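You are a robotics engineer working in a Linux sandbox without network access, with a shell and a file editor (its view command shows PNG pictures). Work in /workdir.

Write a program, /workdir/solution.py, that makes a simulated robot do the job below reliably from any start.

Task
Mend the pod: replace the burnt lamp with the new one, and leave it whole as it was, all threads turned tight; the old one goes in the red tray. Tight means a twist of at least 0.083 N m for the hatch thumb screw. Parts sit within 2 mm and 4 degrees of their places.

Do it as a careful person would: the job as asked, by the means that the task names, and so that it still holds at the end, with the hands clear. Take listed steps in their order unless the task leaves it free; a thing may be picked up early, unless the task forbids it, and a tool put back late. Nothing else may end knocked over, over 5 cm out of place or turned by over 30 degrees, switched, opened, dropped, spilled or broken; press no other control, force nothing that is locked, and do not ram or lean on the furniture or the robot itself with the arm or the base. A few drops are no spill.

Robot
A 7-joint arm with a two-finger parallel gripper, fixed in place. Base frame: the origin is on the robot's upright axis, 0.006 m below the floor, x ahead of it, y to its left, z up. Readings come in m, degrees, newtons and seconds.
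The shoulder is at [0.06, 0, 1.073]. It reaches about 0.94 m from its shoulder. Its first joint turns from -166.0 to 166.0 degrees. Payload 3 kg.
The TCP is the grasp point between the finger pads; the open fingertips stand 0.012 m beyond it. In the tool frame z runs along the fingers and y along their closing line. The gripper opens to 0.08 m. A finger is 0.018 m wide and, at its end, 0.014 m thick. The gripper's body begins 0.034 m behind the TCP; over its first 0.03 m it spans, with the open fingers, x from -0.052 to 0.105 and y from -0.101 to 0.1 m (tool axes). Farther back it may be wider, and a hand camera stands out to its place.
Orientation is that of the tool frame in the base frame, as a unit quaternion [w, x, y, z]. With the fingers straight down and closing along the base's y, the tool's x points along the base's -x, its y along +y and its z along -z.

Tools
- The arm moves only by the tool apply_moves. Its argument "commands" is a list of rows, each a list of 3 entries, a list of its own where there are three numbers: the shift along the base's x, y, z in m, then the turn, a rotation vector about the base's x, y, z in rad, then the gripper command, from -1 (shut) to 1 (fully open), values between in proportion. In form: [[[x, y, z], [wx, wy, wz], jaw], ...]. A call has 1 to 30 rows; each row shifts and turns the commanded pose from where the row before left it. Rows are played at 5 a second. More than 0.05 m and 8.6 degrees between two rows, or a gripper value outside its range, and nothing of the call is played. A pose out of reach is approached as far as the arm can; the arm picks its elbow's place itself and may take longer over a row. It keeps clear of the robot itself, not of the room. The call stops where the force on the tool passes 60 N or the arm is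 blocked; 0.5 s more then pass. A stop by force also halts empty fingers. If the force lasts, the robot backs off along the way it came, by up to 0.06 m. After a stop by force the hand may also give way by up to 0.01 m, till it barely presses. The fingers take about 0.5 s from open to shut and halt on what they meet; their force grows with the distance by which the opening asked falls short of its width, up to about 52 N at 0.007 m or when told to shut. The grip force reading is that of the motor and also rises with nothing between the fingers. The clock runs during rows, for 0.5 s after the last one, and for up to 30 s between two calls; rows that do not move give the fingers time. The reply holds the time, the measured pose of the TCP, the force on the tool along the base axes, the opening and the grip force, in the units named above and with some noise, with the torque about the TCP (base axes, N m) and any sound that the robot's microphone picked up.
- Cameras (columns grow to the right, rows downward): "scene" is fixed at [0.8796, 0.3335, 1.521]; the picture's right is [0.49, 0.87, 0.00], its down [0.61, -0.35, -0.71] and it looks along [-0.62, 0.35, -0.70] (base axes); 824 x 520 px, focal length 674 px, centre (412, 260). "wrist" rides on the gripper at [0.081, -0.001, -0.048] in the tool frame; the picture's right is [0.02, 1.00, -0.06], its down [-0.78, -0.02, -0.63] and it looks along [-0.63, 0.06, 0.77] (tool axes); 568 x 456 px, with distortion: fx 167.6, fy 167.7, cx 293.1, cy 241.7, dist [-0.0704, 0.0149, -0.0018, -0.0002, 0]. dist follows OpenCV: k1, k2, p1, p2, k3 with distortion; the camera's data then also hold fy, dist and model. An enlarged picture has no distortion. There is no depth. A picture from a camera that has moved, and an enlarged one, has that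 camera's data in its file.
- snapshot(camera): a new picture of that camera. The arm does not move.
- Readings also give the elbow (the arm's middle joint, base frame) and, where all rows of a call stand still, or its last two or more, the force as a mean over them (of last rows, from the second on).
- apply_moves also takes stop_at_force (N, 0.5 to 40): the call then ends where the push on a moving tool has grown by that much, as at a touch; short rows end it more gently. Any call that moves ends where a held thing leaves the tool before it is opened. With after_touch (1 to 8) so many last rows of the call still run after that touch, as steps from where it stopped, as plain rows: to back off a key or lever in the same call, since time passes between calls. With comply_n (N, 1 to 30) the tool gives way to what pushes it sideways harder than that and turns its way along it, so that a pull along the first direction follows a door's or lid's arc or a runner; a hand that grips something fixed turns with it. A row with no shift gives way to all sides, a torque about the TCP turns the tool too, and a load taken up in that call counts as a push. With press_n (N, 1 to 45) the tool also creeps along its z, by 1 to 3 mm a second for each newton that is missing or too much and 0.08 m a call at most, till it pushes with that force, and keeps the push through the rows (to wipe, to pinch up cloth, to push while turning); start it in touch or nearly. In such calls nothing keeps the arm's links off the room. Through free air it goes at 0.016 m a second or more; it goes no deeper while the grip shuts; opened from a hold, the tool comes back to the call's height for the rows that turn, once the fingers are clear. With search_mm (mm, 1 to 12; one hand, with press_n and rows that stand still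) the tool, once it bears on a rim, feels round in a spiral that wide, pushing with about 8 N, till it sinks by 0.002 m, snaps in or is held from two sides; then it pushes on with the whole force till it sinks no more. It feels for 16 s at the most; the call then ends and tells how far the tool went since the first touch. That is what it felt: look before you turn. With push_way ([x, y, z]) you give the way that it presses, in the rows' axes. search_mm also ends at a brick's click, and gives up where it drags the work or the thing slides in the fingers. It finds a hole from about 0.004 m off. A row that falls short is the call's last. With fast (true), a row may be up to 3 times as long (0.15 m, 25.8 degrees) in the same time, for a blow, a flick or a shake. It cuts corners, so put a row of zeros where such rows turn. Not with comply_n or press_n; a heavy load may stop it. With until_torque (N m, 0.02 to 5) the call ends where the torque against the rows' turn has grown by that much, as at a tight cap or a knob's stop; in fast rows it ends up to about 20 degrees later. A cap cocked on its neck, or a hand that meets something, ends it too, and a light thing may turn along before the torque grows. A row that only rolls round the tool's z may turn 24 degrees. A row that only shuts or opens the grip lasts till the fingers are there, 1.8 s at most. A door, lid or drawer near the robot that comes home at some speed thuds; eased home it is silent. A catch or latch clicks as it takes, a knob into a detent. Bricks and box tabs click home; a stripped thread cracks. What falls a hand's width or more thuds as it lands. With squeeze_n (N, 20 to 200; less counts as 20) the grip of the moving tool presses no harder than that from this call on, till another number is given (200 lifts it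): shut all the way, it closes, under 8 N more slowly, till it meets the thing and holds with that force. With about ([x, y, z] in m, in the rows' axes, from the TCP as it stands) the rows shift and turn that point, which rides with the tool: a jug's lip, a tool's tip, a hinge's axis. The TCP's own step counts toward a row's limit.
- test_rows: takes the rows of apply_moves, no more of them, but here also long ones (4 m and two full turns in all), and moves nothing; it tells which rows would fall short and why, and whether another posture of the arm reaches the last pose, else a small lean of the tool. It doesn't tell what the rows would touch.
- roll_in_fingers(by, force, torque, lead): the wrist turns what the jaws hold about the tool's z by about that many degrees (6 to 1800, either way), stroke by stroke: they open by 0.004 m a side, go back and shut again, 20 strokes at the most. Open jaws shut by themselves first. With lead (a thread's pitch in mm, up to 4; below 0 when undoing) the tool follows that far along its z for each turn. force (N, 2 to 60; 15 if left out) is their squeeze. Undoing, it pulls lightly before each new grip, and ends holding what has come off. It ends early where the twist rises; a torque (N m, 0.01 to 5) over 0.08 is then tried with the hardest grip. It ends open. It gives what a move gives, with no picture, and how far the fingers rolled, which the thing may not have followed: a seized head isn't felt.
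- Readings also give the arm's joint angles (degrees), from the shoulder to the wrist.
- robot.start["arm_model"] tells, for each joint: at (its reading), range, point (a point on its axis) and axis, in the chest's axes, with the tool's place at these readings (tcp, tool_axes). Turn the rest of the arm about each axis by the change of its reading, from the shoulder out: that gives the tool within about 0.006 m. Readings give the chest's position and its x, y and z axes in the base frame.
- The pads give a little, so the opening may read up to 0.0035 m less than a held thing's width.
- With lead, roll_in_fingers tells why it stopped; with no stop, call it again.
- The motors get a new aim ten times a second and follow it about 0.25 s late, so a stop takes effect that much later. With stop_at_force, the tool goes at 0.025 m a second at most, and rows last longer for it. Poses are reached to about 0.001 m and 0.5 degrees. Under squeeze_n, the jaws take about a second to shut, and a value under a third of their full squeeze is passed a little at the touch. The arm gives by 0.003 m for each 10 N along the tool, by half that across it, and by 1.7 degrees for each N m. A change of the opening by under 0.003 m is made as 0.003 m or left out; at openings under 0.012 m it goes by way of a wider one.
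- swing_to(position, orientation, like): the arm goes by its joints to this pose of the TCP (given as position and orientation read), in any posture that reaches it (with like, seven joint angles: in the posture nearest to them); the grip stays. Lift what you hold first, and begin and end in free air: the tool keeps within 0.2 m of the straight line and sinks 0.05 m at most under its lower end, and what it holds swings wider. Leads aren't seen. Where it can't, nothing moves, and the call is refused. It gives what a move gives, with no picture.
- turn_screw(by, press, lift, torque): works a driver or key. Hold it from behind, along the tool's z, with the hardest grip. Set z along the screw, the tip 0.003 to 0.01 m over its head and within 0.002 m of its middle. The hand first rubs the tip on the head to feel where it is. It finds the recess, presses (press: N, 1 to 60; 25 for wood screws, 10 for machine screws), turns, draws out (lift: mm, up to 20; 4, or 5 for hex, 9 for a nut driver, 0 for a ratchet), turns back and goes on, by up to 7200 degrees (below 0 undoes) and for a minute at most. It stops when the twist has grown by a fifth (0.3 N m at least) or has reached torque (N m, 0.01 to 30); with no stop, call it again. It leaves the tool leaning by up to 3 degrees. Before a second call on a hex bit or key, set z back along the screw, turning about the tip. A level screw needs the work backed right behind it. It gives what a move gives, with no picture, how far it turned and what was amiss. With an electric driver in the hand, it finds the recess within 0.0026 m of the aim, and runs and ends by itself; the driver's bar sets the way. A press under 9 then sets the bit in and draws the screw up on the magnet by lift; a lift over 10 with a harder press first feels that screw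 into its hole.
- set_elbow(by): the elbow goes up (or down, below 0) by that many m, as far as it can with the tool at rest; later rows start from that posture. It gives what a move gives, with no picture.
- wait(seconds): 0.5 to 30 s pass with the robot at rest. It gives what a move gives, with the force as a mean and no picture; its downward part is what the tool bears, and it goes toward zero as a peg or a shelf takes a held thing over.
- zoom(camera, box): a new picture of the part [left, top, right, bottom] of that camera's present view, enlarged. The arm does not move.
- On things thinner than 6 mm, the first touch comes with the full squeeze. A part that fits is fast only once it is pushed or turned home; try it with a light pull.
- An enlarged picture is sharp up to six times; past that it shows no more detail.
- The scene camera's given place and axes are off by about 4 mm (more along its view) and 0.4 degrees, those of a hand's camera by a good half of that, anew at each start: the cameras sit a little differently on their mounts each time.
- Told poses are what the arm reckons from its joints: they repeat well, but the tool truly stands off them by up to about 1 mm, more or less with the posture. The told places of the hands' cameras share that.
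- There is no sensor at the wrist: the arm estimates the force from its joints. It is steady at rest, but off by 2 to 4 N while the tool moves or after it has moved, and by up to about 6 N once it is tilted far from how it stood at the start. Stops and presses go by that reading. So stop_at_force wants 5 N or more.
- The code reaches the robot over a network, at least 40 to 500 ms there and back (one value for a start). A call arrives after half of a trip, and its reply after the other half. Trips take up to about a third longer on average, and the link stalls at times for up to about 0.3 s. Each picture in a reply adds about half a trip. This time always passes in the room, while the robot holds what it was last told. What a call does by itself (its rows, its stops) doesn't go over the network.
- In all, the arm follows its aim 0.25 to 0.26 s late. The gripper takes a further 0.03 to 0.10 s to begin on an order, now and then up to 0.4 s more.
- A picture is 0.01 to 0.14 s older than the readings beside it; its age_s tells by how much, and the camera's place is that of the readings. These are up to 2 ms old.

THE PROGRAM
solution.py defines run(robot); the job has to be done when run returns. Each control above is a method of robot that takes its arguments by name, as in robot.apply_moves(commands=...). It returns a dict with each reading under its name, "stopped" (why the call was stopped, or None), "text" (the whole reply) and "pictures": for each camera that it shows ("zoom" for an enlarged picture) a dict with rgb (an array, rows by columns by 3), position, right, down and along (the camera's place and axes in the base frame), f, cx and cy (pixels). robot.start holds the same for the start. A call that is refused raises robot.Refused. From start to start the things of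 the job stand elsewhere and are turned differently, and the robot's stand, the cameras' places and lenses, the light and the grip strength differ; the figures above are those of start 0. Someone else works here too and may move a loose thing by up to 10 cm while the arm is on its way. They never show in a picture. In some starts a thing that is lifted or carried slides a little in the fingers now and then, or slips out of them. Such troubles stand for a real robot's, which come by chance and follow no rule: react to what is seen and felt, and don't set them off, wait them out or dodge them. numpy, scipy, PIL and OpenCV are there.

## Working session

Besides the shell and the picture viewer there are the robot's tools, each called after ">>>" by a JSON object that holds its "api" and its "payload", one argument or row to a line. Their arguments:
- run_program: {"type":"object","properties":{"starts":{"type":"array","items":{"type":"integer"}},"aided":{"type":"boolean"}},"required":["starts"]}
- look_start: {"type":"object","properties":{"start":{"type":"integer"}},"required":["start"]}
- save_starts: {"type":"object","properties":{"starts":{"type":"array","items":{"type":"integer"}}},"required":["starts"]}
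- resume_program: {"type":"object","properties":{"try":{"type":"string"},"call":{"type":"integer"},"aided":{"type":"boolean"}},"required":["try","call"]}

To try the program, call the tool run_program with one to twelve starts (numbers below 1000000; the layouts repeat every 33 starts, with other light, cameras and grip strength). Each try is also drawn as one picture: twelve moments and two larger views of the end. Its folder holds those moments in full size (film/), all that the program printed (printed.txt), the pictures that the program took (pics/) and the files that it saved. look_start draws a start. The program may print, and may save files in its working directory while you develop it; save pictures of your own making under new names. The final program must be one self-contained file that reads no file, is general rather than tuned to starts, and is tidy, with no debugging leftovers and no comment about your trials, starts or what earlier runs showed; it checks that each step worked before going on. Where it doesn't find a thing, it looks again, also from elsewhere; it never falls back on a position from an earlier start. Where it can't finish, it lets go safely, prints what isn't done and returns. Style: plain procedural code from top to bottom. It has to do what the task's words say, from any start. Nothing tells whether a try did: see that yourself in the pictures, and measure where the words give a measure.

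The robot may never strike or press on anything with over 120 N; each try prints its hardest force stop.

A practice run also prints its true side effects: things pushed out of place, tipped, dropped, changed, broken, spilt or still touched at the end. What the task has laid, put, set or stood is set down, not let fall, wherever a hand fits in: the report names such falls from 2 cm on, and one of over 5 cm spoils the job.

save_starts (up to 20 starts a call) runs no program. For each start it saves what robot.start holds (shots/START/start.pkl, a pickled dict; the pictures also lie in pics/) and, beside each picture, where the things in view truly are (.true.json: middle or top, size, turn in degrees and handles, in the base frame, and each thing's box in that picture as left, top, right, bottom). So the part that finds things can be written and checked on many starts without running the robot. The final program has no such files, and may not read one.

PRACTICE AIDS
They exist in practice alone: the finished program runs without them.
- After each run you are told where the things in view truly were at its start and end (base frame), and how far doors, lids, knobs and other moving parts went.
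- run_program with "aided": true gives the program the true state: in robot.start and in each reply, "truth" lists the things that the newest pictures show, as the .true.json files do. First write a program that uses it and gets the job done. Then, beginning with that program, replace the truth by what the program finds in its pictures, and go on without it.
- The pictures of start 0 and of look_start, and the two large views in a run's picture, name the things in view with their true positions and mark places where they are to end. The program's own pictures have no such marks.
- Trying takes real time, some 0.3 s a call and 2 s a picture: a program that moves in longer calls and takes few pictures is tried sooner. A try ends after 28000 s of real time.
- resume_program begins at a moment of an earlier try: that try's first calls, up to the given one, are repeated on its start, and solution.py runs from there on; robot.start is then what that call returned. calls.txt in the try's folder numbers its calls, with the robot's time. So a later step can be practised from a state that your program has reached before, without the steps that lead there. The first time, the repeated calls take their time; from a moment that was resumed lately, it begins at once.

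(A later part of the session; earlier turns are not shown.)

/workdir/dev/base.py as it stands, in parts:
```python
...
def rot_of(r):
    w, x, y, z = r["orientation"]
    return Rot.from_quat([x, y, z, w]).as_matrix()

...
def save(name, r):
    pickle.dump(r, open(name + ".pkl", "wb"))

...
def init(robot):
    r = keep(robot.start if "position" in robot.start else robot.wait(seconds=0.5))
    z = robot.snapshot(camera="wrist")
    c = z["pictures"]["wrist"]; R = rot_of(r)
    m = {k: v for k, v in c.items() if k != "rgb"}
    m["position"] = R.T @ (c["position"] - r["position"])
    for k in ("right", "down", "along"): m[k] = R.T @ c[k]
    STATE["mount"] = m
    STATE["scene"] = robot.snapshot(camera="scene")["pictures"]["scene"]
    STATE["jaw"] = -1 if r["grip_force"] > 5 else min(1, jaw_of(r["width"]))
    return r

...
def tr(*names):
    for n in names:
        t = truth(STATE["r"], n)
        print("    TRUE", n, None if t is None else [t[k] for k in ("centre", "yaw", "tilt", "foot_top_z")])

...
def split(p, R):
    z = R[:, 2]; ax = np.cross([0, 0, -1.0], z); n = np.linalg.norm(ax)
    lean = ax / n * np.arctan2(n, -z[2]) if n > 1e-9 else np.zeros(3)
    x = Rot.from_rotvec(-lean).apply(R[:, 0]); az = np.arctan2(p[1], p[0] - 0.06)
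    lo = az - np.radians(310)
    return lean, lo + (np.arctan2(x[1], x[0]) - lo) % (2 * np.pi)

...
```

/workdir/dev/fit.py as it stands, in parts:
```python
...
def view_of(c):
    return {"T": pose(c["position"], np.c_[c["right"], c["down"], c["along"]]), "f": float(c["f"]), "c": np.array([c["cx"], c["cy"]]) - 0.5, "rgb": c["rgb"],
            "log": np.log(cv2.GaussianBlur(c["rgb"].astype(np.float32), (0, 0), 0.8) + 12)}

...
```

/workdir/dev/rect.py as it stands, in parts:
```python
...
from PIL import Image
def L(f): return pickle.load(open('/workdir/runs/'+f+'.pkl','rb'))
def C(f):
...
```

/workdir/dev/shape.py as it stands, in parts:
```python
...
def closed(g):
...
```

View /workdir/pics/c.png

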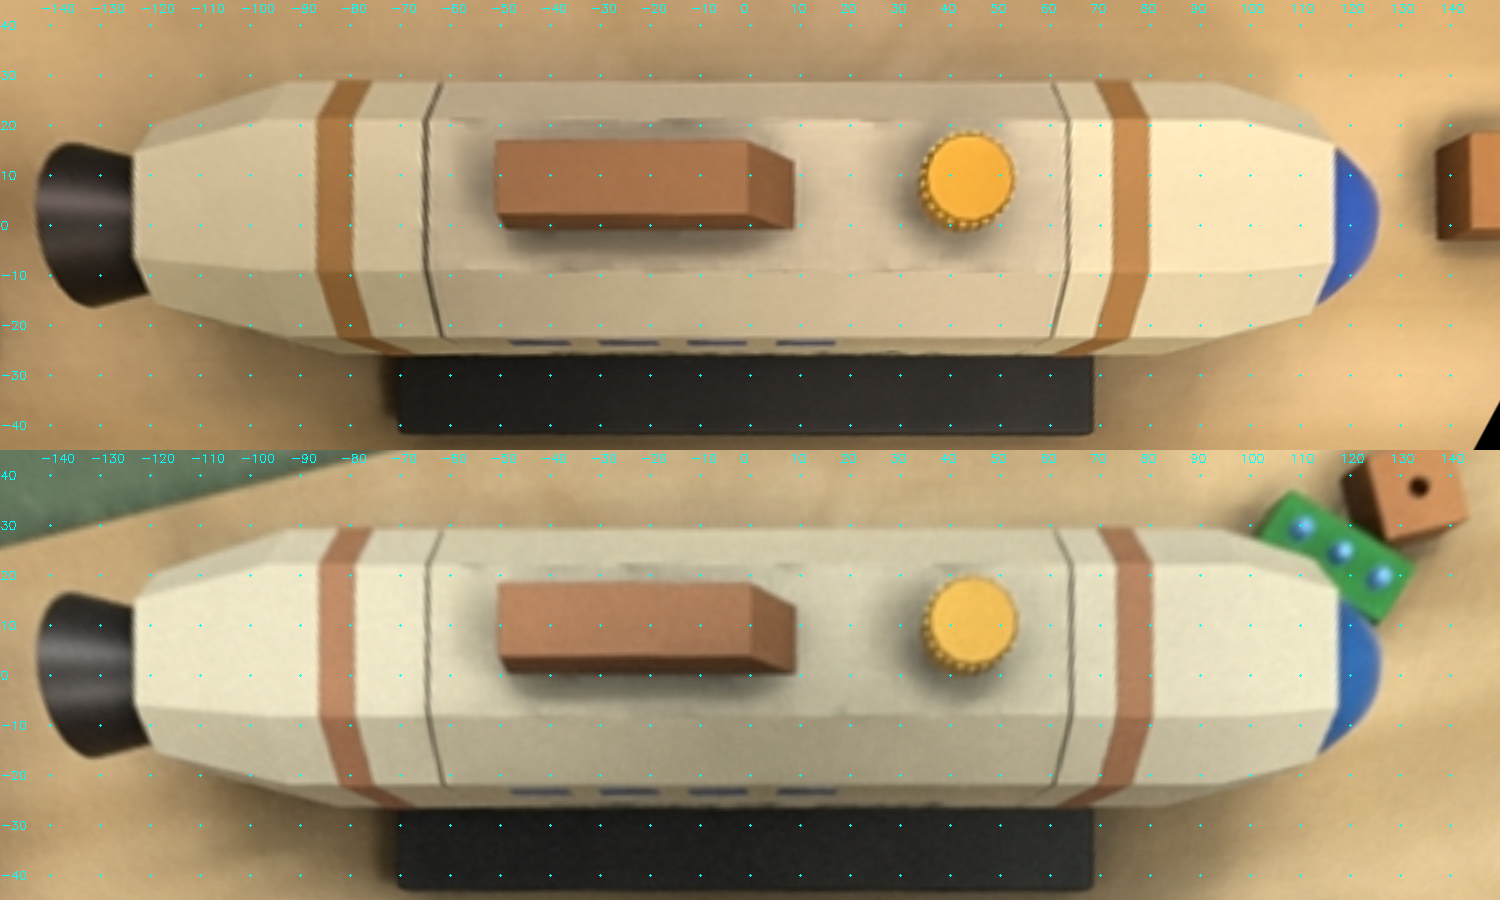

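```bash
cd /workdir; mkdir -p src; cat > src/1_shapes.py <<'E'
"""Mend the pod: swap its burnt lamp for the new one and close it up again.

Things are found by their colours, then measured by fitting the outlines of
their parts to the pictures. Poses are 4 x 4 matrices in the base frame.
"""
import cv2
import numpy as np
from scipy.ndimage import gaussian_filter1d
from scipy.spatial.transform import Rotation

MM = 0.001
UP = np.array([0.0, 0.0, 1.0])
JOB = {}    # the robot, its last reading and what has been measured so far


# ---------------------------------------------------------------- geometry

def pose(position=(0, 0, 0), rotation=np.eye(3)):
    T = np.eye(4)
    T[:3, :3], T[:3, 3] = rotation, position
    return T


def turn(vector):
    return Rotation.from_rotvec(vector).as_matrix()


def turn_between(A, B):
    return Rotation.from_matrix(B[:3, :3] @ A[:3, :3].T).as_rotvec()


def nudge(step):
    return pose(step[:3], turn(step[3:6]))


def level_pose(position, yaw):
    return pose(position, turn(yaw * UP))


def raised(T, height):
    return pose(height * UP) @ T


def swung(T, pivot, vector):
    return pose(pivot, turn(vector)) @ pose(-pivot) @ T


def inverse(T):
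    return np.linalg.inv(T)


def carry(T, points):
    return np.asarray(points) @ T[:3, :3].T + T[:3, 3]


def length(vectors):
    return np.linalg.norm(vectors, axis=-1)


def yaw_of(T):
    return np.arctan2(T[1, 0], T[0, 0])


def apart(A, B):
    return length(A[:3, 3] - B[:3, 3])


def hidden_by(box, eye, points):
    """Whether the line from the eye to each point passes through the box."""
    way = points - eye + 1e-12
    a, b = (box.min(0) - eye) / way, (box.max(0) - eye) / way
    enter, leave = np.minimum(a, b).max(-1), np.maximum(a, b).min(-1)
    return (enter < leave) & (enter < 1) & (leave > 0)


# ------------------------------------------------------------------ shapes
# Given in mm; their common scale is measured on the pod. The pod's and the
# hatch's origin is the middle of the hatch's top, with x towards the nose.
# The origin of a lamp, the block or the tray is the middle of its foot.

def corners(xs, ys, zs):
    return np.array([[x, y, z] for x in xs for y in ys for z in zs]) * MM


def both(value):
    return -value, value


def ring(x, radius, z, count=24):
    angles = np.arange(count) * 2 * np.pi / count
    return np.c_[x + radius * np.cos(angles), radius * np.sin(angles), np.full(count, z)] * MM


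def part(tint, *points, facing=None, behind=()):
    """A convex part that has more of the tint than what is round it."""
    return {"tint": tint, "points": np.vstack(points), "facing": facing, "behind": behind}


def band(xs):
    parts = [part("red", corners(xs, both(13.63), [0]), facing=UP)]
    for side in both(1):
        knee = corners(xs, [side * 24.18], [-10.66])
        parts.append(part("red", corners(xs, [side * 13.63], [0]), knee, facing=(0, side * 0.7, 0.7)))
        parts.append(part("red", corners(xs, [side * 24.18], [-38]), knee, facing=(0, side, 0)))
    return parts


TINTS = {"red": (1, -1, 0), "yellow": (0.3, 0.7, -1), "green": (-1, 1, 0), "blue": (-1, 0, 1),
         "sky": (0, -1, 1), "dark": (-0.33, -0.34, -0.33), "light": (0.33, 0.34, 0.33)}
PAINT = {"white": (220, 210, 180), "brown": (165, 105, 70), "brass": (225, 160, 55),
         "black": (48, 45, 42), "blue": (55, 100, 175), "wood": (200, 160, 108),
         "green": (42, 130, 62), "bulb": (90, 155, 200), "table": (85, 110, 85),
         "red": (165, 36, 36), "burnt": (58, 38, 30)}

HULL = corners((-112, 108), both(21), (-50, -4))
HULL_ROOM = corners((-136, 126), both(26), (-63, 1))
HANDLE_ROOM = corners((-44, 8), both(7), (1, 13))
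SCREW_ROOM = corners((29, 45), both(8), (1, 17))
BANDS = band((65.05, 71.56)) + band((-77.25, -70.87))
STAND = [part("dark", corners((-81.88, 80.93), both(40.12), (-70.8, -62.1)), behind=[HULL_ROOM])]
HANDLE = [part("red", corners((-43.45, 7.92), both(6.08), [0]), corners((-42.75, -0.51), both(6.29), [12.14]),
               behind=[SCREW_ROOM])]
WINDOWS = [part("blue", corners((x, x + 11.29), [side * 24.07], (-22.23, -15.79)), facing=(0, side, 0))
           for side in both(1) for x in -46.63 + 17.34 * np.arange(4)]
POST = [part("dark", ring(36.75, 2.52, -5.31), facing=UP)]
SOCKET = [part("dark", corners(both(17.24), both(6.69), (-7.5, 0))),
          part("yellow", corners(both(9.47), both(1.74), (0, 4.3)), corners(both(7.88), both(0.3), [6.5]))]
SCREW = [part("yellow", ring(0, 7.62, -7.4), ring(0, 7.62, -0.8), ring(0, 6.9, 0))]
LAMP_BODY = corners(both(17.22), both(7.57), (0, 12.25))
NEW_LAMP = [part("green", LAMP_BODY)]
BURNT_LAMP = [part("dark", LAMP_BODY), part("red", LAMP_BODY)]

SCREW_TOP = np.array([37.0, 0, 12.3]) * MM      # in the pod, screwed home
SEAT = np.array([-15.26, 0, -23.2]) * MM        # the lamp's foot in the pod
BOARD_TOP = np.array([0, 0, -73.2]) * MM        # under the pod
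BOARD_THICKNESS = 8.5 * MM

# For finding a thing: spots of colour to start from, and points with their paint.
POD_LOOKS = {
    "seeds": [("blue", np.array([116, 0, -14]) * MM)],
    "solid": HULL,
    "marks": [("white", corners((-83, -63, 60, 79), (-8, 0, 8), [0])),
              ("white", corners((-100, 95), (-6, 0, 6), [-3])),
              ("brown", corners((-74, 68.3), (-8, 0, 8), [0])),
              ("black", corners(np.linspace(-72, 72, 7), both(35), [-62])),
              ("black", corners((-129, -123), both(5), [-13])),
              ("blue", corners((114, 118), both(4), [-15])),
              ("wood", corners(np.linspace(-100, 100, 7), both(52), [-73]))]}
SHUT_POD_LOOKS = {
    "seeds": POD_LOOKS["seeds"] + [("yellow", SCREW_TOP - 3 * MM * UP)],
    "solid": HULL,
    "marks": POD_LOOKS["marks"] + [("white", corners(np.linspace(-50, 50, 6), both(17), [-3])),
                                   ("white", corners((19, 53), [0], [0])),
                                   ("brown", corners(np.linspace(-38, -4, 6), [0], [10])),
                                   ("brass", ring(37, 2, 10, 4))]}
E
cat > src/2_vision.py <<'E'


# ---------------------------------------------------------------- pictures

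def view_of(picture, on_hand):
    rgb = cv2.GaussianBlur(np.asarray(picture["rgb"], np.float32), (0, 0), 0.8)
    return {"told": pose(picture["position"], np.c_[picture["right"], picture["down"], picture["along"]]),
            "focal": np.array([picture["f"], picture.get("fy", picture["f"])], float),
            "centre": np.array([picture["cx"], picture["cy"]]) - 0.5,
            "dist": picture.get("dist"),
            "log": np.log(rgb + 12),
            "hand": hand() if on_hand else None,
            "width": JOB["reading"]["width"]}


def camera_of(view):
    return view["told"] if view["hand"] is None else view["told"] @ JOB["mount"]


def pixels(view, points, camera=None):
    seen = carry(inverse(camera_of(view) if camera is None else camera), points)
    flat = seen[..., :2] / np.maximum(seen[..., 2:], 1e-4)
    if view["dist"] is not None:
        square = (flat ** 2).sum(-1, keepdims=True).clip(0, 4)
        flat = flat * (1 + view["dist"][0] * square + view["dist"][1] * square ** 2)
    return flat * view["focal"] + view["centre"]


def on_level(view, uv, height):
    """Where the rays through these pixels come down to that height."""
    bent = flat = (np.asarray(uv, float) - view["centre"]) / view["focal"]
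    for _ in range(0 if view["dist"] is None else 12):
        square = (flat ** 2).sum(-1, keepdims=True).clip(0, 4)
        flat = bent / (1 + view["dist"][0] * square + view["dist"][1] * square ** 2)
    camera = camera_of(view)
    way = flat @ camera[:3, :2].T + camera[:3, 2]
    return camera[:3, 3] + way * ((height - camera[2, 3]) / np.minimum(way[..., 2], -1e-3))[..., None]


def in_picture(view, uv, margin=0):
    rows, columns = view["log"].shape[:2]
    return (uv >= margin).all(-1) & (uv <= [columns - 1 - margin, rows - 1 - margin]).all(-1)


def colours_at(view, uv):
    grid = uv.clip(-10, 5000).astype(np.float32).reshape(-1, uv.shape[-2], 2)
    found = cv2.remap(view["log"], grid, None, cv2.INTER_LINEAR, borderMode=cv2.BORDER_REPLICATE)
    return found.reshape(uv.shape[:-1] + (3,))


def hand_boxes(width):
    """The fingers, the gripper's body and its camera as boxes in the tool frame."""
    half = width / 2 / MM
    pads = [corners(both(9.5), (side * half, side * (half + 15)), (-9, 12.7)) for side in both(1)]
    shanks = [corners(both(10.5), (side * (half + 5), side * (half + 27)), (-34, -5)) for side in both(1)]
    return pads + shanks + [corners(both(33), both(103), (-200, -34)), corners((-55, 107), both(25), (-200, -34))]


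def behind_hand(view, points):
    if view["hand"] is None:
        return np.zeros(points.shape[:-1], bool)
    to_tool = inverse(view["hand"])
    eye, points = carry(to_tool, camera_of(view)[:3, 3]), carry(to_tool, points)
    return np.any([hidden_by(box, eye, points) for box in hand_boxes(view["width"] - 1.5 * MM)[:5]], 0)


def spots(view, tint, count=25):
    """The pixels where a patch stands out most by this tint."""
    image = view["log"] @ np.float32(TINTS[tint])
    blurs = [cv2.GaussianBlur(image, (0, 0), sigma) for sigma in (2, 4, 8, 16, 32)]
    best = np.max([fine - coarse for fine, coarse in zip(blurs, blurs[1:])], 0)
    rows, columns = np.nonzero(best == cv2.dilate(best, np.ones((9, 9))))
    order = np.argsort(-best[rows, columns])[:count]
    return np.c_[columns, rows][order]


def likeness(view, looks, places, turns):
    """How well the picture agrees with a thing's paint, for many poses of it (1 at best)."""
    blend = np.array([[0.2, 1, 0], [0.2, -1, 1], [0.2, 0, -1]])
    marks = np.vstack([points for _, points in looks["marks"]]) * JOB["size"]
    paint = np.log([np.add(PAINT[name], 12) for name, points in looks["marks"] for _ in points]) @ blend
    uv = pixels(view, places[..., None, :] + marks @ np.swapaxes(turns, -1, -2))
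    eye = (camera_of(view)[:3, 3] - places)[..., None, :] @ turns
    open_to_view = ~hidden_by(looks["solid"] * JOB["size"], eye, marks)
    weight = (open_to_view & in_picture(view, uv))[..., None] + 1e-9
    found = colours_at(view, uv) @ blend
    found, paint = (weight * (c - (weight * c).sum(-2, keepdims=True) / weight.sum(-2, keepdims=True))
                    for c in (found, paint))
    match = 2 * (found * paint).sum((-1, -2)) / ((found ** 2 + paint ** 2).sum((-1, -2)) + 1e-6)
    return match * np.sqrt(weight.sum((-1, -2)) / np.maximum(open_to_view.sum(-1), 1))


def search(view, looks, heights):
    """Likely poses of an upright thing with its origin at one of the heights: (likeness, pose), best first."""
    turns = turn(np.radians(np.arange(0, 360, 4))[:, None] * UP)
    found = []
    for tint, anchor in looks["seeds"]:
        anchor = anchor * JOB["size"]
        for uv in spots(view, tint):
            places = on_level(view, uv, np.asarray(heights) + anchor[2])[:, None] - turns @ anchor
            score = likeness(view, looks, places, turns)
            i, j = np.unravel_index(score.argmax(), score.shape)
            found.append((score[i, j], pose(places[i, j], turns[j])))
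    found.sort(key=lambda item: -item[0])
    return sorted((polish([view], looks, T, 0.0) for _, T in found[:6]), key=lambda item: -item[0])


def polish(views, looks, T, rise):
    """Shifts and turns a pose a little, and lifts it by up to about rise, to where it looks most alike."""
    dice = np.random.default_rng(0)
    sight = T[:3, 3] - camera_of(views[0])[:3, 3]
    for spread in (1, 1, 0.5, 0.5, 0.25):
        steps = np.vstack([np.zeros(4), dice.normal(0, spread, (300, 4))])
        places = T[:3, 3] + steps[:, :3] * [3 * MM, 3 * MM, 0] + steps[:, 2:3] * rise * sight / sight[2]
        turns = turn((yaw_of(T) + 0.05 * steps[:, 3:]) * UP)
        score = np.mean([likeness(view, looks, places, turns) for view in views], 0)
        T = pose(places[score.argmax()], turns[score.argmax()])
    return score.max(), T


def outline(view, T, piece):
    """Points on the visible outline of a part (in the thing's frame), with their outward normals in the picture."""
    camera, points = camera_of(view), piece["points"] * JOB["size"]
    eye = carry(inverse(T), camera[:3, 3])
    towards = eye - points.mean(0)
    if carry(inverse(camera) @ T, points)[:, 2].min() < 0.01 or (
            piece["facing"] is not None and towards @ piece["facing"] < 0.25 * length(towards)):
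        return np.zeros((0, 3)), np.zeros((0, 2))
    uv = pixels(view, carry(T, points))
    order = cv2.convexHull(uv.astype(np.float32), returnPoints=False)[:, 0]
    samples, normals = [np.zeros((0, 3))], [np.zeros((0, 2))]
    for i, j in zip(order, np.roll(order, -1)):
        side = uv[j] - uv[i]
        if length(side) > 1.5:
            count = int(np.clip(length(side) / 6, 1, 16))
            samples.append(points[i] + (np.arange(count)[:, None] + 0.5) / count * (points[j] - points[i]))
            normals.append(np.tile([side[1], -side[0]] / length(side), (count, 1)))
    samples, normals = np.vstack(samples), np.vstack(normals)
    seen = in_picture(view, pixels(view, carry(T, samples)), 4) & ~behind_hand(view, carry(T, samples))
    for box in piece["behind"]:
        seen &= ~hidden_by(box * JOB["size"], eye, samples)
    return samples[seen], normals[seen]


def edges(view, T, parts, reach):
    """For each outline point the nearest strong edge: points, normals, edge pixels, found or not, pixels a metre."""
    result = []
    for piece in parts:
        samples, normals = outline(view, T, piece)
        if not len(samples):
            continue
        uv = pixels(view, carry(T, samples))
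        scale = view["focal"][0] / length(carry(T, samples) - camera_of(view)[:3, 3])
        span = int(max(4, reach * scale.mean())) + 2
        steps = np.arange(-span, span + 0.1, 0.5)
        profile = colours_at(view, uv[:, None] + normals[:, None] * steps[:, None]) @ np.float32(TINTS[piece["tint"]])
        fall = -6 * gaussian_filter1d(profile, 1.5, order=1, mode="nearest")
        peak = np.argmax((fall * (1 - 0.5 * (steps / span) ** 2))[:, 1:-1], 1) + 1
        before, top, after = (fall[np.arange(len(peak)), peak + k] for k in (-1, 0, 1))
        at = steps[peak] + np.clip(0.25 * (before - after) / np.minimum(before - 2 * top + after, -1e-6), -0.75, 0.75)
        result.append((samples, normals, uv + normals * at[:, None], (top > 0.08) & (np.abs(at) < span - 1), scale))
    return [np.concatenate(column) for column in zip(*result)]


# How freely a fit may shift (m) and turn (rad) a thing along and about its own axes.
SLIDES = (0.01, 0.01, 1e-6, 1e-6, 1e-6, 0.1)
STANDS = (0.01, 0.01, 0.01, 1e-6, 1e-6, 0.1)
TUMBLES = (0.01, 0.01, 0.01, 0.1, 0.1, 0.1)


def fit(views, T, parts, freedom, reach=4 * MM, calibrate=False):
    """Moves a pose till the parts' outlines lie on the pictures' edges; gives it and the share that then do.

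    With calibrate, the hand camera's seat and the things' size are fitted along with it.
    """
    count = 13 if calibrate else 6
    stiffness = 1 / np.r_[freedom, [0.5 * MM] * 3, [0.001] * 3, 0.01][:count] ** 2
    moved, share = np.zeros(count), 0.0
    for width in np.r_[np.geomspace(reach, 0.7 * MM, 7), 0.7 * MM, 0.7 * MM]:
        slopes, misses, scales, total = [], [], [], 0
        for view in views:
            columns = edges(view, T, parts, width)
            if not columns:
                continue
            total += len(columns[0])
            samples, normals, targets, _, scale = (column[columns[3]] for column in columns)
            tried = []
            for step in np.vstack([np.zeros(13), 1e-6 * np.eye(13)[:count]]):
                uv = pixels(view, carry(T @ nudge(step), samples * (1 + step[12])), camera_of(view) @ nudge(step[6:]))
                tried.append(((uv - targets) * normals).sum(1))
            misses.append(tried[0])
            slopes.append((np.array(tried[1:]) - tried[0]).T / 1e-6)
            scales.append(scale)
        if sum(map(len, misses)) < 8:
            return T, 0.0
        slopes, misses, scales = np.vstack(slopes), np.concatenate(misses), np.concatenate(scales)
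        step = np.zeros(count)
        for k in range(10):
            weighted = slopes.T / (1 + ((misses + slopes @ step) / np.maximum(0.5, width * scales * 0.65 ** k)) ** 2)
            step = -np.linalg.solve(weighted @ slopes + np.diag(stiffness), weighted @ misses + stiffness * moved)
        T = T @ nudge(step)
        moved[:6] += step[:6]
        if calibrate:
            JOB["mount"] = JOB["mount"] @ nudge(step[6:])
            JOB["size"] *= 1 + step[12]
        share = (np.abs(misses + slopes @ step) < np.maximum(1.0, 0.35 * MM * scales)).sum() / total
    return T, share
E
cat > dev/off.py <<'E'
import glob,pickle,json,time,sys
from PIL import Image
for f in sorted(glob.glob('/workdir/src/[0-9]*.py')): exec(compile(open(f).read(),f,'exec'))
np.set_printoptions(precision=4,suppress=True,linewidth=200)
JOB.update(size=1.0,mount=np.eye(4),reading={'width':0.08})
_h=[np.eye(4)]
def hand(): return _h[0]
def V(c,H=None,w=0.08):
    if 'tcp' in c: H=pose(c['tcp'],c['R']); w=c['width']
    _h[0]=H; JOB['reading']['width']=w
    v=view_of(c,H is not None); v['rgb']=c['rgb']; return v
def L(f): return pickle.load(open('/workdir/runs/'+f+'.pkl','rb'))
def start(n):
    s=pickle.load(open(f'/workdir/shots/{n}/start.pkl','rb')); w,x,y,z=s['orientation']
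    t={}
    for k in ('scene','wrist'):
        for th in json.load(open(f'/workdir/shots/{n}/pics/000_{k}.true.json'))['things']: t[th['name']]=th
    return V(s['pictures']['scene']),V(s['pictures']['wrist'],pose(s['position'],Rotation.from_quat([x,y,z,w]).as_matrix())),t
STARTS=sorted(int(p.split('/')[-1]) for p in glob.glob('/workdir/shots/*'))
def draw(view,T,parts,im=None):
    if im is None: im=np.clip(np.exp(view['log'])-12,0,255).astype(np.uint8)
    c=edges(view,T,parts,0.0007)
    if c:
        S,N,Q,ok,sc=c; uv=pixels(view,carry(T,S)); e=np.abs(((uv-Q)*N).sum(1))
        for p,o,d,s in zip(uv,ok,e,sc): cv2.circle(im,(int(round(p[0])),int(round(p[1]))),1,(0,255,0) if o and d<max(1,.00035*s) else (255,0,255),-1)
    return im
def tile(ims,cols,out='c',w=None):
    if w: ims=[cv2.resize(i,(w,int(i.shape[0]*w/i.shape[1])),interpolation=cv2.INTER_AREA) for i in ims]
    h=max(i.shape[0] for i in ims); w=max(i.shape[1] for i in ims); W=np.zeros((h*((len(ims)+cols-1)//cols),w*cols,3),np.uint8)
    for n,i in enumerate(ims): W[n//cols*h:n//cols*h+i.shape[0],n%cols*w:n%cols*w+i.shape[1]]=i
    Image.fromarray(W).save('/workdir/pics/'+out+'.png')
E
cat > /tmp/t1.py <<'E'
exec(open('/workdir/dev/off.py').read())
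for n in STARTS:
    sc,wr,t=start(n); t0=time.time()
    eye=sc['told'][2,3]
    f=search(sc,SHUT_POD_LOOKS,eye-np.geomspace(0.4,1.3,36))
    s,T=polish([sc],SHUT_POD_LOOKS,f[0][1],0.015)
    h=t.get('pod hatch')
    other=[a for a,b in f if apart(b,T)>0.1]
    print(n,'%.2f'%s,'other %.2f'%(other[0] if other else 0),None if h is None else (np.round((T[:3,3]-[*h['centre'][:2],h['foot_top_z'][1]-.012])*1e3),round(np.degrees(yaw_of(T))-h['yaw'],1)),'%.1fs'%(time.time()-t0))
E
python /tmp/t1.py
```

```text
0 0.97 other 0.74 (array([-6.,  3., -6.]), np.float64(2.3)) 4.5s
1 0.97 other 0.68 (array([29., -4., 21.]), np.float64(-1.9)) 4.2s
2 0.94 other 0.56 (array([-8.,  1.,  6.]), np.float64(0.8)) 4.4s
3 0.94 other 0.68 (array([-7., -1.,  5.]), np.float64(2.1)) 4.3s
4 0.89 other 0.56 (array([-15.,  -6.,  -1.]), np.float64(2.9)) 4.4s
5 0.96 other 0.72 (array([24., -6., 28.]), np.float64(-2.1)) 4.6s
6 0.95 other 0.62 (array([-7., -1.,  6.]), np.float64(0.7)) 4.4s
7 0.94 other 0.64 (array([ 17.,  -4., -20.]), np.float64(-0.4)) 4.4s
8 0.96 other 0.71 (array([-17.,  10., -15.]), np.float64(-0.0)) 4.3s
9 0.94 other 0.59 (array([  8.,   1., -11.]), np.float64(-0.8)) 4.4s
10 0.97 other 0.51 (array([ -1.,   2., -11.]), np.float64(0.0)) 4.2s
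11 0.95 other 0.72 (array([  2., -20.,  19.]), np.float64(0.0)) 4.3s
12 0.94 other 0.75 (array([ 1., -1., -4.]), np.float64(0.6)) 4.4s
13 0.93 other 0.70 (array([4., 0., 4.]), np.float64(0.1)) 4.4s
14 0.96 other 0.70 (array([ 13., -14.,  15.]), np.float64(0.8)) 4.4s
15 0.94 other 0.65 (array([2., 2., 1.]), np.float64(-2.1)) 4.4s
16 0.96 other 0.69 (array([ -1., -10.,  -3.]), np.float64(-0.7)) 4.5s
17 0.96 other 0.62 (array([15., -6.,  7.]), np.float64(-0.6)) 4.6s
18 0.94 other 0.76 (array([ 12., -24.,  31.]), np.float64(-0.3)) 4.3s
19 0.96 other 0.72 (array([  7., -14.,  21.]), np.float64(-0.5)) 4.5s
20 0.95 other 0.69 (array([12., -3., 10.]), np.float64(-0.3)) 4.3s
21 0.97 other 0.72 (array([ -6.,  19., -21.]), np.float64(-0.1)) 4.4s
22 0.95 other 0.62 (array([-2.,  4., -5.]), np.float64(0.6)) 4.2s
23 0.95 other 0.64 (array([ 9.,  2., 11.]), np.float64(-1.1)) 4.4s
24 0.92 other 0.62 (array([  9.,  -9., -13.]), np.float64(-1.1)) 4.5s
25 0.89 other 0.75 (array([-24., -12.,  17.]), np.float64(1.7)) 4.4s
26 0.93 other 0.65 (array([1., 8., 6.]), np.float64(-0.6)) 4.2s
27 0.93 other 0.73 (array([-3., -2.,  6.]), np.float64(-2.1)) 4.1s
28 0.93 other 0.54 (array([12., 13., -9.]), np.float64(1.0)) 4.1s
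29 0.95 other 0.65 (array([18., -9., 28.]), np.float64(-1.7)) 4.2s
30 0.90 other 0.63 (array([-4.,  2., -2.]), np.float64(1.2)) 4.2s
31 0.97 other 0.75 (array([-0., -6.,  0.]), np.float64(-0.9)) 4.3s
32 0.96 other 0.74 (array([15.,  3., 26.]), np.float64(-0.9)) 4.3s
33 0.97 other 0.71 (array([ 0.,  2., -7.]), np.float64(-1.4)) 4.2s
34 0.97 other 0.71 (array([22., -9., 20.]), np.float64(-1.0)) 4.2s
42 0.96 other 0.53 (array([ -9.,  18., -12.]), np.float64(-0.1)) 4.3s
47 0.94 other 0.71 (array([ 23., -17.,  22.]), np.float64(-0.8)) 4.2s
48 0.92 other 0.71 (array([-10., -24.,   3.]), np.float64(-1.4)) 4.4s
66 0.96 other 0.70 (array([-5., -4., 13.]), np.float64(-1.7)) 4.4s
67 0.97 other 0.74 (array([27., -8., 22.]), np.float64(-1.3)) 4.3s
75 0.96 other 0.62 (array([ -3.,   6., -10.]), np.float64(0.9)) 4.2s
80 0.96 other 0.76 (array([ 17., -16.,  12.]), np.float64(-0.5)) 4.3s
81 0.93 other 0.74 (array([  5., -16.,  12.]), np.float64(-0.7)) 4.4s
113 0.94 other 0.74 (array([  9., -10.,  16.]), np.float64(-1.0)) 4.2s
146 0.94 other 0.69 (array([24., -7., 16.]), np.float64(-0.5)) 4.1s
1000 0.91 other 0.70 (array([ 4., -2.,  5.]), np.float64(-0.5)) 4.0s
2000 0.96 other 0.71 (array([ 7., -4.,  3.]), np.float64(-0.5)) 4.2s
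3000 0.96 other 0.68 (array([-7., -7.,  7.]), np.float64(-0.6)) 4.3s
4000 0.94 other 0.67 (array([  7.,  -7., -17.]), np.float64(0.5)) 4.4s
50000 0.96 other 0.73 (array([23., -1., 15.]), np.float64(-0.2)) 4.3s
60000 0.93 other 0.56 (array([-11.,   4.,  -3.]), np.float64(0.7)) 4.3s
700000 0.97 other 0.71 (array([  9., -18.,  18.]), np.float64(-1.1)) 4.2s
800000 0.97 other 0.76 (array([ 3., -1., -0.]), np.float64(2.3)) 4.2s
```

```bash
cd /workdir; cat > /tmp/t2.py <<'E'
exec(open('/workdir/dev/off.py').read())
for n in range(33):
    sc,wr,t=start(n); h=t['pod hatch']; l=t.get('new lamp'); tr=t.get('red tray')
    P=level_pose([*h['centre'][:2],h['foot_top_z'][1]-.012],np.radians(h['yaw']))
    s='%2d '%n
    if l:
        c=np.array(l['centre']); az=np.degrees(np.arctan2(c[1],c[0]-.06))
        s+='lamp r %.3f rel-az %4d rel-pod %4d at %s'%(np.hypot(c[0]-.06,c[1]),(l['yaw']-az+90)%180-90,(l['yaw']-h['yaw']+90)%180-90,np.round(carry(inverse(P),c)*1e3))
    if tr: s+='  tray %s %s yaw %d'%(np.round(carry(inverse(P),tr['top'])*1e3),tr['size'],(tr['yaw']-h['yaw']+90)%180-90)
    print(s)
ims=[L(f'016_start{n}/over')['rgb'] for n in (0,2,3,5,9,14)]
tile(ims,3)
E
python /tmp/t2.py
```

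```text
 0 lamp r 0.756 rel-az  -17 rel-pod   39 at [200. -61. -67.]  tray [-235.    3.  -69.] [0.086, 0.069] yaw 17Traceback (most recent call last):
  File "/tmp/t2.py", line 9, in <module>
    if tr: s+='  tray %s %s yaw %d'%(np.round(carry(inverse(P),tr['top'])*1e3),tr['size'],(tr['yaw']-h['yaw']+90)%180-90)
                                                               ~~^^^^^^^
KeyError: 'top'
```

View /workdir/pics/c.png

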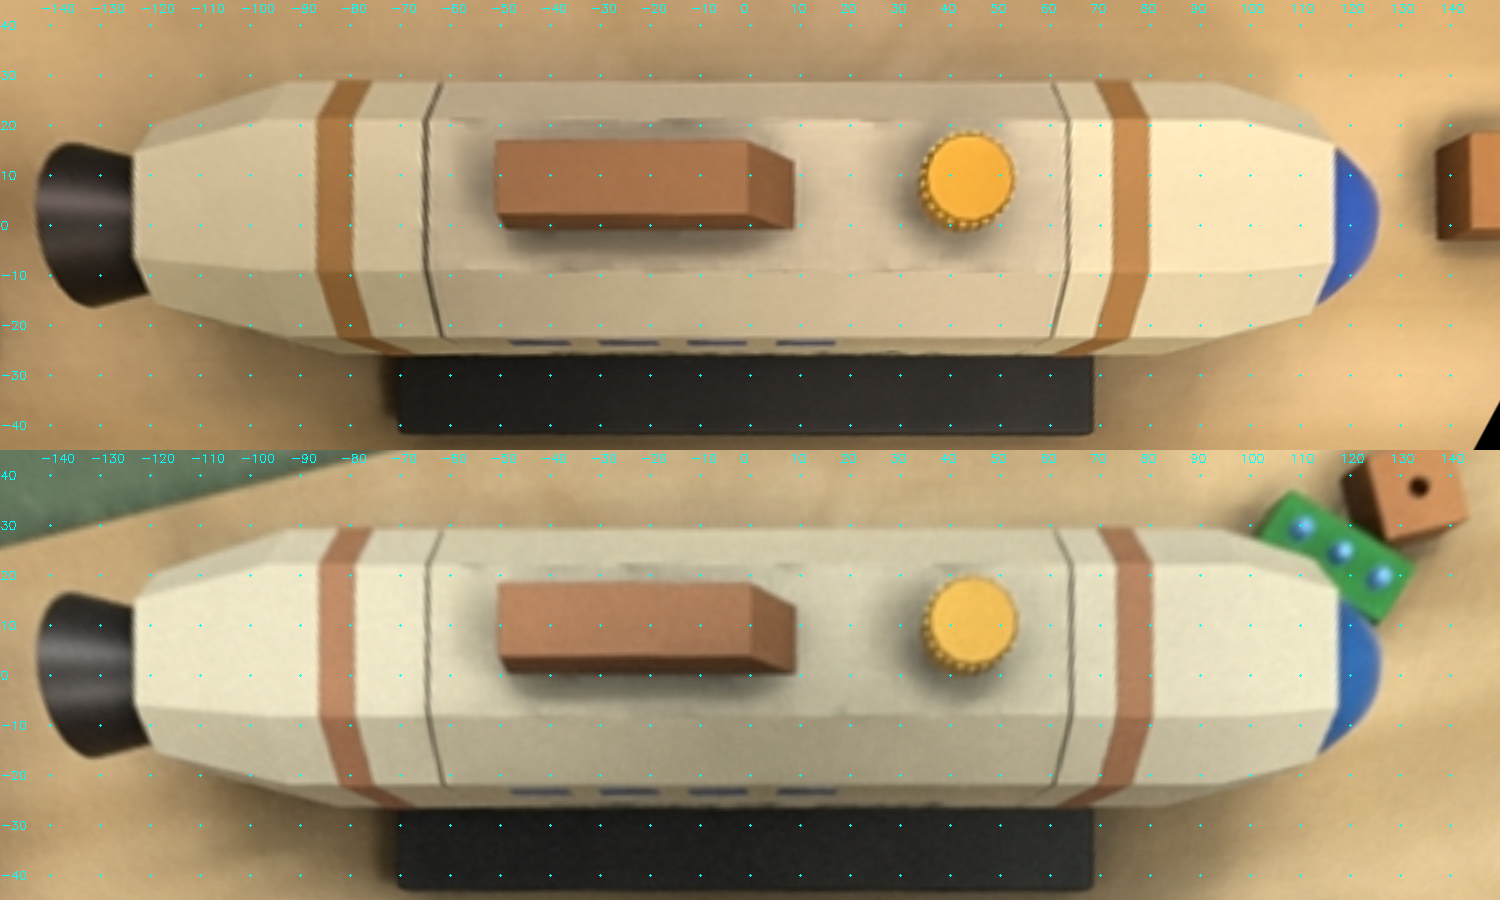

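```bash
cd /workdir; sed -i "s/tr\['top'\]/tr.get('top',tr.get('centre'))/" /tmp/t2.py; python /tmp/t2.py
```

```text
 0 lamp r 0.756 rel-az  -17 rel-pod   39 at [200. -61. -67.]  tray [-235.    3.  -69.] [0.086, 0.069] yaw 17
 1 lamp r 0.761 rel-az   69 rel-pod  -33 at [143.  39. -70.]  tray [-235.  -18.  -68.] [0.094, 0.074, 0.015] yaw -89
 2 lamp r 0.768 rel-az  -58 rel-pod   18 at [245. -27. -68.]  tray [-232.  -59.  -71.] [0.08, 0.066] yaw 47
 3 lamp r 0.753 rel-az    3 rel-pod  -90 at [216.  67. -67.]  tray [-261.  -70.  -65.] [0.085, 0.08, 0.016] yaw 18
 4 lamp r 0.745 rel-az   50 rel-pod  -53 at [223. -16. -69.]  tray [-222.  -15.  -71.] [0.088, 0.067] yaw 43
 5 lamp r 0.693 rel-az   65 rel-pod  -58 at [ 145. -127.  -80.]  tray [-254.   36.  -73.] [0.088, 0.069] yaw -7
 6 lamp r 0.631 rel-az  -81 rel-pod   -3 at [157. -78. -68.]  tray [-264.  -36.  -71.] [0.085, 0.071] yaw -25
 7 lamp r 0.671 rel-az   57 rel-pod  -67 at [ 234. -149.  -75.]  tray [-207.   33.  -67.] [0.081, 0.071] yaw 55
 8 lamp r 0.639 rel-az  -55 rel-pod  -10 at [ 130. -169.  -73.]  tray [-255.   46.  -63.] [0.091, 0.078, 0.016] yaw 66
 9 lamp r 0.741 rel-az   24 rel-pod   61 at [ 126. -179.  -66.]  tray [-179.   81.  -68.] [0.086, 0.075] yaw -57
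10 lamp r 0.690 rel-az    0 rel-pod   40 at [ 179. -167.  -76.]  tray [-208.   95.  -65.] [0.089, 0.08, 0.017] yaw 20
11 lamp r 0.587 rel-az   64 rel-pod  -46 at [275. -73. -70.]  tray [-228.   65.  -68.] [0.092, 0.073, 0.017] yaw 63
12 lamp r 0.699 rel-az   -2 rel-pod   60 at [182. -75. -68.]  tray [-239.    7.  -71.] [0.079, 0.068] yaw -88
13 lamp r 0.789 rel-az  -65 rel-pod  -31 at [ 226. -115.  -68.]  tray [-206.  104.  -70.] [0.086, 0.07] yaw 85
14 lamp r 0.761 rel-az  -52 rel-pod   11 at [ 206. -105.  -78.]  tray [-284.  -21.  -67.] [0.089, 0.073, 0.015] yaw -77
15 lamp r 0.837 rel-az  -18 rel-pod   45 at [270. -39. -68.]  tray [-225.  -17.  -70.] [0.088, 0.072] yaw 41
16 lamp r 0.734 rel-az   70 rel-pod  -28 at [230.   5. -67.]  tray [-228.  -29.  -69.] [0.081, 0.073] yaw -70
17 lamp r 0.795 rel-az   67 rel-pod  -54 at [292. -78. -67.]  tray [-222.  -26.  -70.] [0.084, 0.067] yaw 68
18 lamp r 0.811 rel-az  -67 rel-pod   -3 at [217. -27. -70.]  tray [-252.  -27.  -72.] [0.086, 0.068] yaw 85
19 lamp r 0.767 rel-az  -38 rel-pod    5 at [ 168. -136.  -70.]  tray [-227.   92.  -72.] [0.08, 0.07] yaw -37
20 lamp r 0.767 rel-az  -89 rel-pod  -16 at [259.  46. -68.]  tray [-215.   -8.  -70.] [0.09, 0.069] yaw -41
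21 lamp r 0.810 rel-az  -28 rel-pod   19 at [226. -53. -64.]  tray [-254.  108.  -66.] [0.087, 0.068] yaw -82
22 lamp r 0.669 rel-az  -23 rel-pod   41 at [ 224. -140.  -76.]  tray [-210.  -19.  -64.] [0.089, 0.077, 0.017] yaw -22
23 lamp r 0.792 rel-az   71 rel-pod  -57 at [ 222. -103.  -67.]  tray [-216.   51.  -69.] [0.079, 0.071] yaw -86
24 lamp r 0.709 rel-az    6 rel-pod   47 at [ 235. -161.  -65.]  tray [-218.   46.  -68.] [0.081, 0.075] yaw 16
25 lamp r 0.723 rel-az  -41 rel-pod   11 at [ 257. -126.  -79.]  tray [-218.  -19.  -68.] [0.089, 0.069, 0.017] yaw -7
26 lamp r 0.666 rel-az  -68 rel-pod  -22 at [ 195. -131.  -68.]  tray [-250.   77.  -70.] [0.078, 0.071] yaw 73
27 lamp r 0.828 rel-az  -51 rel-pod    3 at [190.  30. -67.]  tray [-204.   94.  -66.] [0.096, 0.074, 0.015] yaw -53
28 lamp r 0.805 rel-az  -45 rel-pod   -8 at [ 233. -153.  -65.]  tray [-250.   79.  -68.] [0.091, 0.073] yaw -13
29 lamp r 0.765 rel-az    7 rel-pod   70 at [ 271. -107.  -77.]  tray [-199.  -21.  -71.] [0.084, 0.065] yaw 68
30 lamp r 0.709 rel-az   46 rel-pod  -89 at [222. -90. -67.]  tray [-229.   66.  -66.] [0.087, 0.072, 0.015] yaw -63
31 lamp r 0.672 rel-az  -25 rel-pod   38 at [153. -68. -66.]  tray [-243.   20.  -69.] [0.088, 0.07] yaw 25
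32 lamp r 0.780 rel-az  -18 rel-pod   46 at [220. -38. -69.]  tray [-260.  -16.  -71.] [0.078, 0.072] yaw 16
```

View /workdir/pics/c.png

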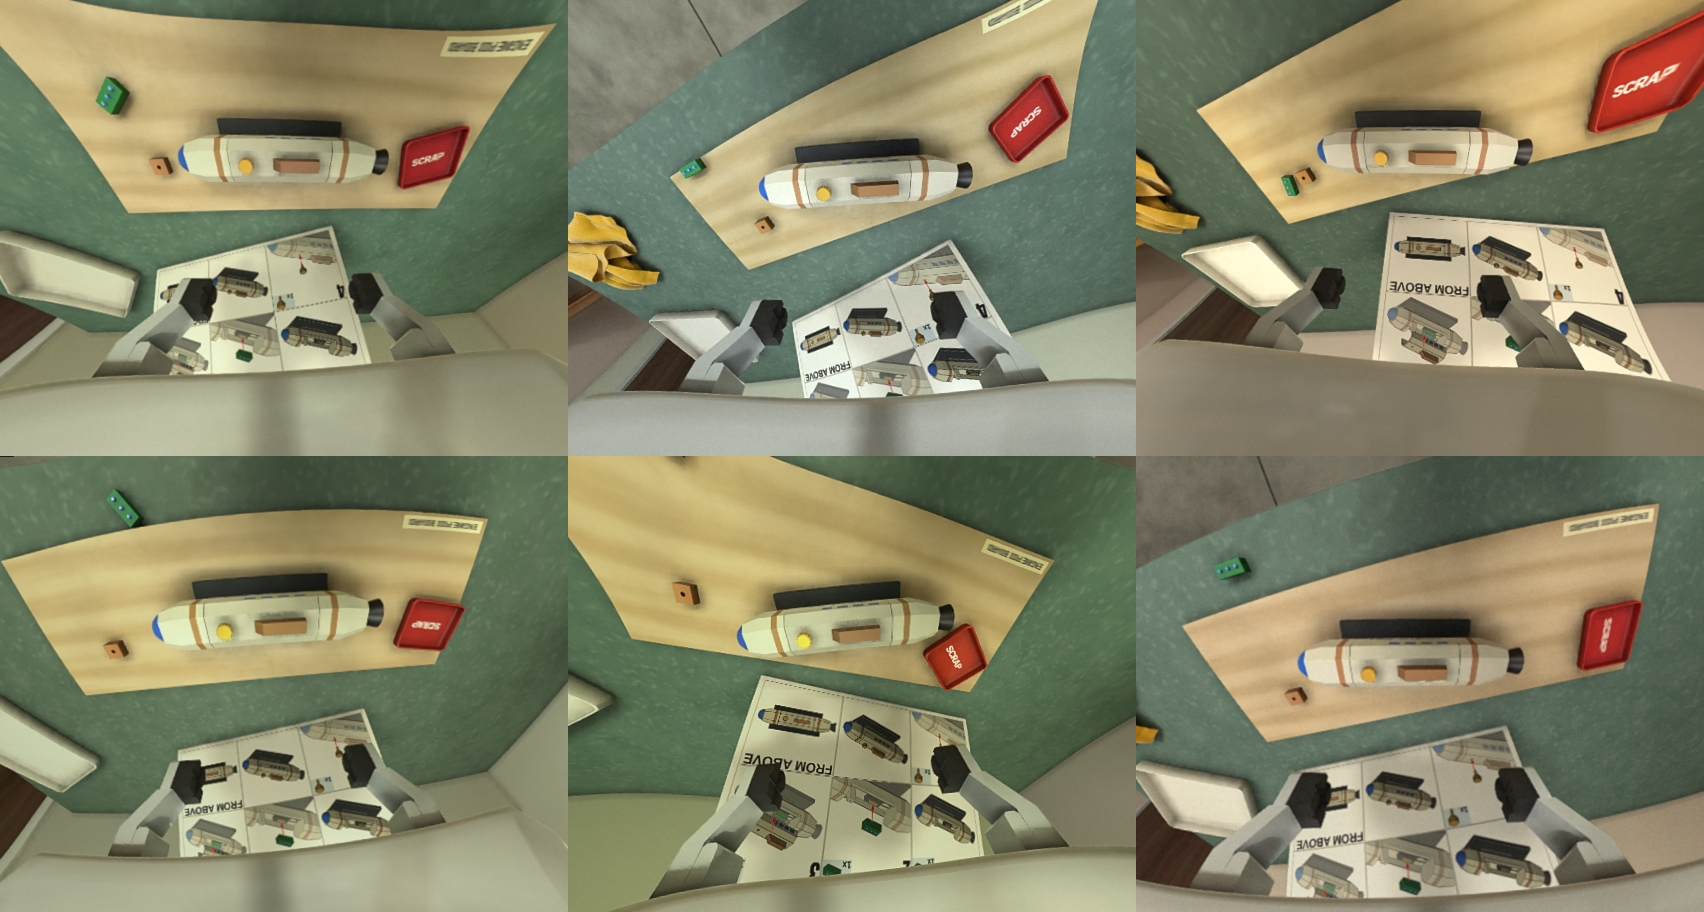

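```bash
cd /workdir; cat > /tmp/t3.py <<'E'
exec(open('/workdir/dev/off.py').read())
G,S=pickle.load(open('/workdir/dev/closed.pkl','rb'))
def C(f):
    c={k:np.array(v) for k,v in json.load(open('/workdir/runs/'+f+'.json')).items()}; c['rgb']=np.array(Image.open('/workdir/runs/'+f+'.png').convert('RGB')); return c
ims=[]
xs=np.array([-135,-115,-114,-83,81,109,110,120,125.5]); rs=np.array([16,12,18,24.2,24.2,18,15,10,0.])
an=np.linspace(0,2*np.pi,40)
for zc in (-25,):
  P=np.array([[x,r*np.cos(a)*1.06,zc+r*np.sin(a)*1.06] for x,r in zip(xs,rs) for a in an])*MM
  for i,k in ((1,'overz'),(1,'l1'),(5,'overz')):
    s=S[i]; JOB.update(mount=s['mount'],size=s['size']); v=V(L(f"016_start{s['n']}/{k}")); im=v['rgb'].copy()
    for p in pixels(v,carry(s['T'],P*s['size'])): cv2.circle(im,(int(p[0]),int(p[1])),0,(255,0,255),-1)
    ims.append(im)
for n in (27,3,0):
    sc,wr,t=start(n); H=wr['hand']; im=cv2.resize(sc['rgb'],None,fx=2,fy=2)
    for b in hand_boxes(0.08):
        b=b.copy(); b[:,2]=b[:,2].clip(-.07,1)
        uv=(pixels(sc,carry(H,b))+.5)*2
        for i in range(8):
            for j in (1,2,4):
                cv2.line(im,tuple(uv[i].astype(int)),tuple(uv[i^j].astype(int)),(255,0,255),1)
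    c=(pixels(sc,H[:3,3])*2).astype(int); ims.append(im[max(0,c[1]-330):c[1]+120,max(0,c[0]-284):c[0]+284])
tile(ims,3)
E
python /tmp/t3.py
```

```text
(no output)
```

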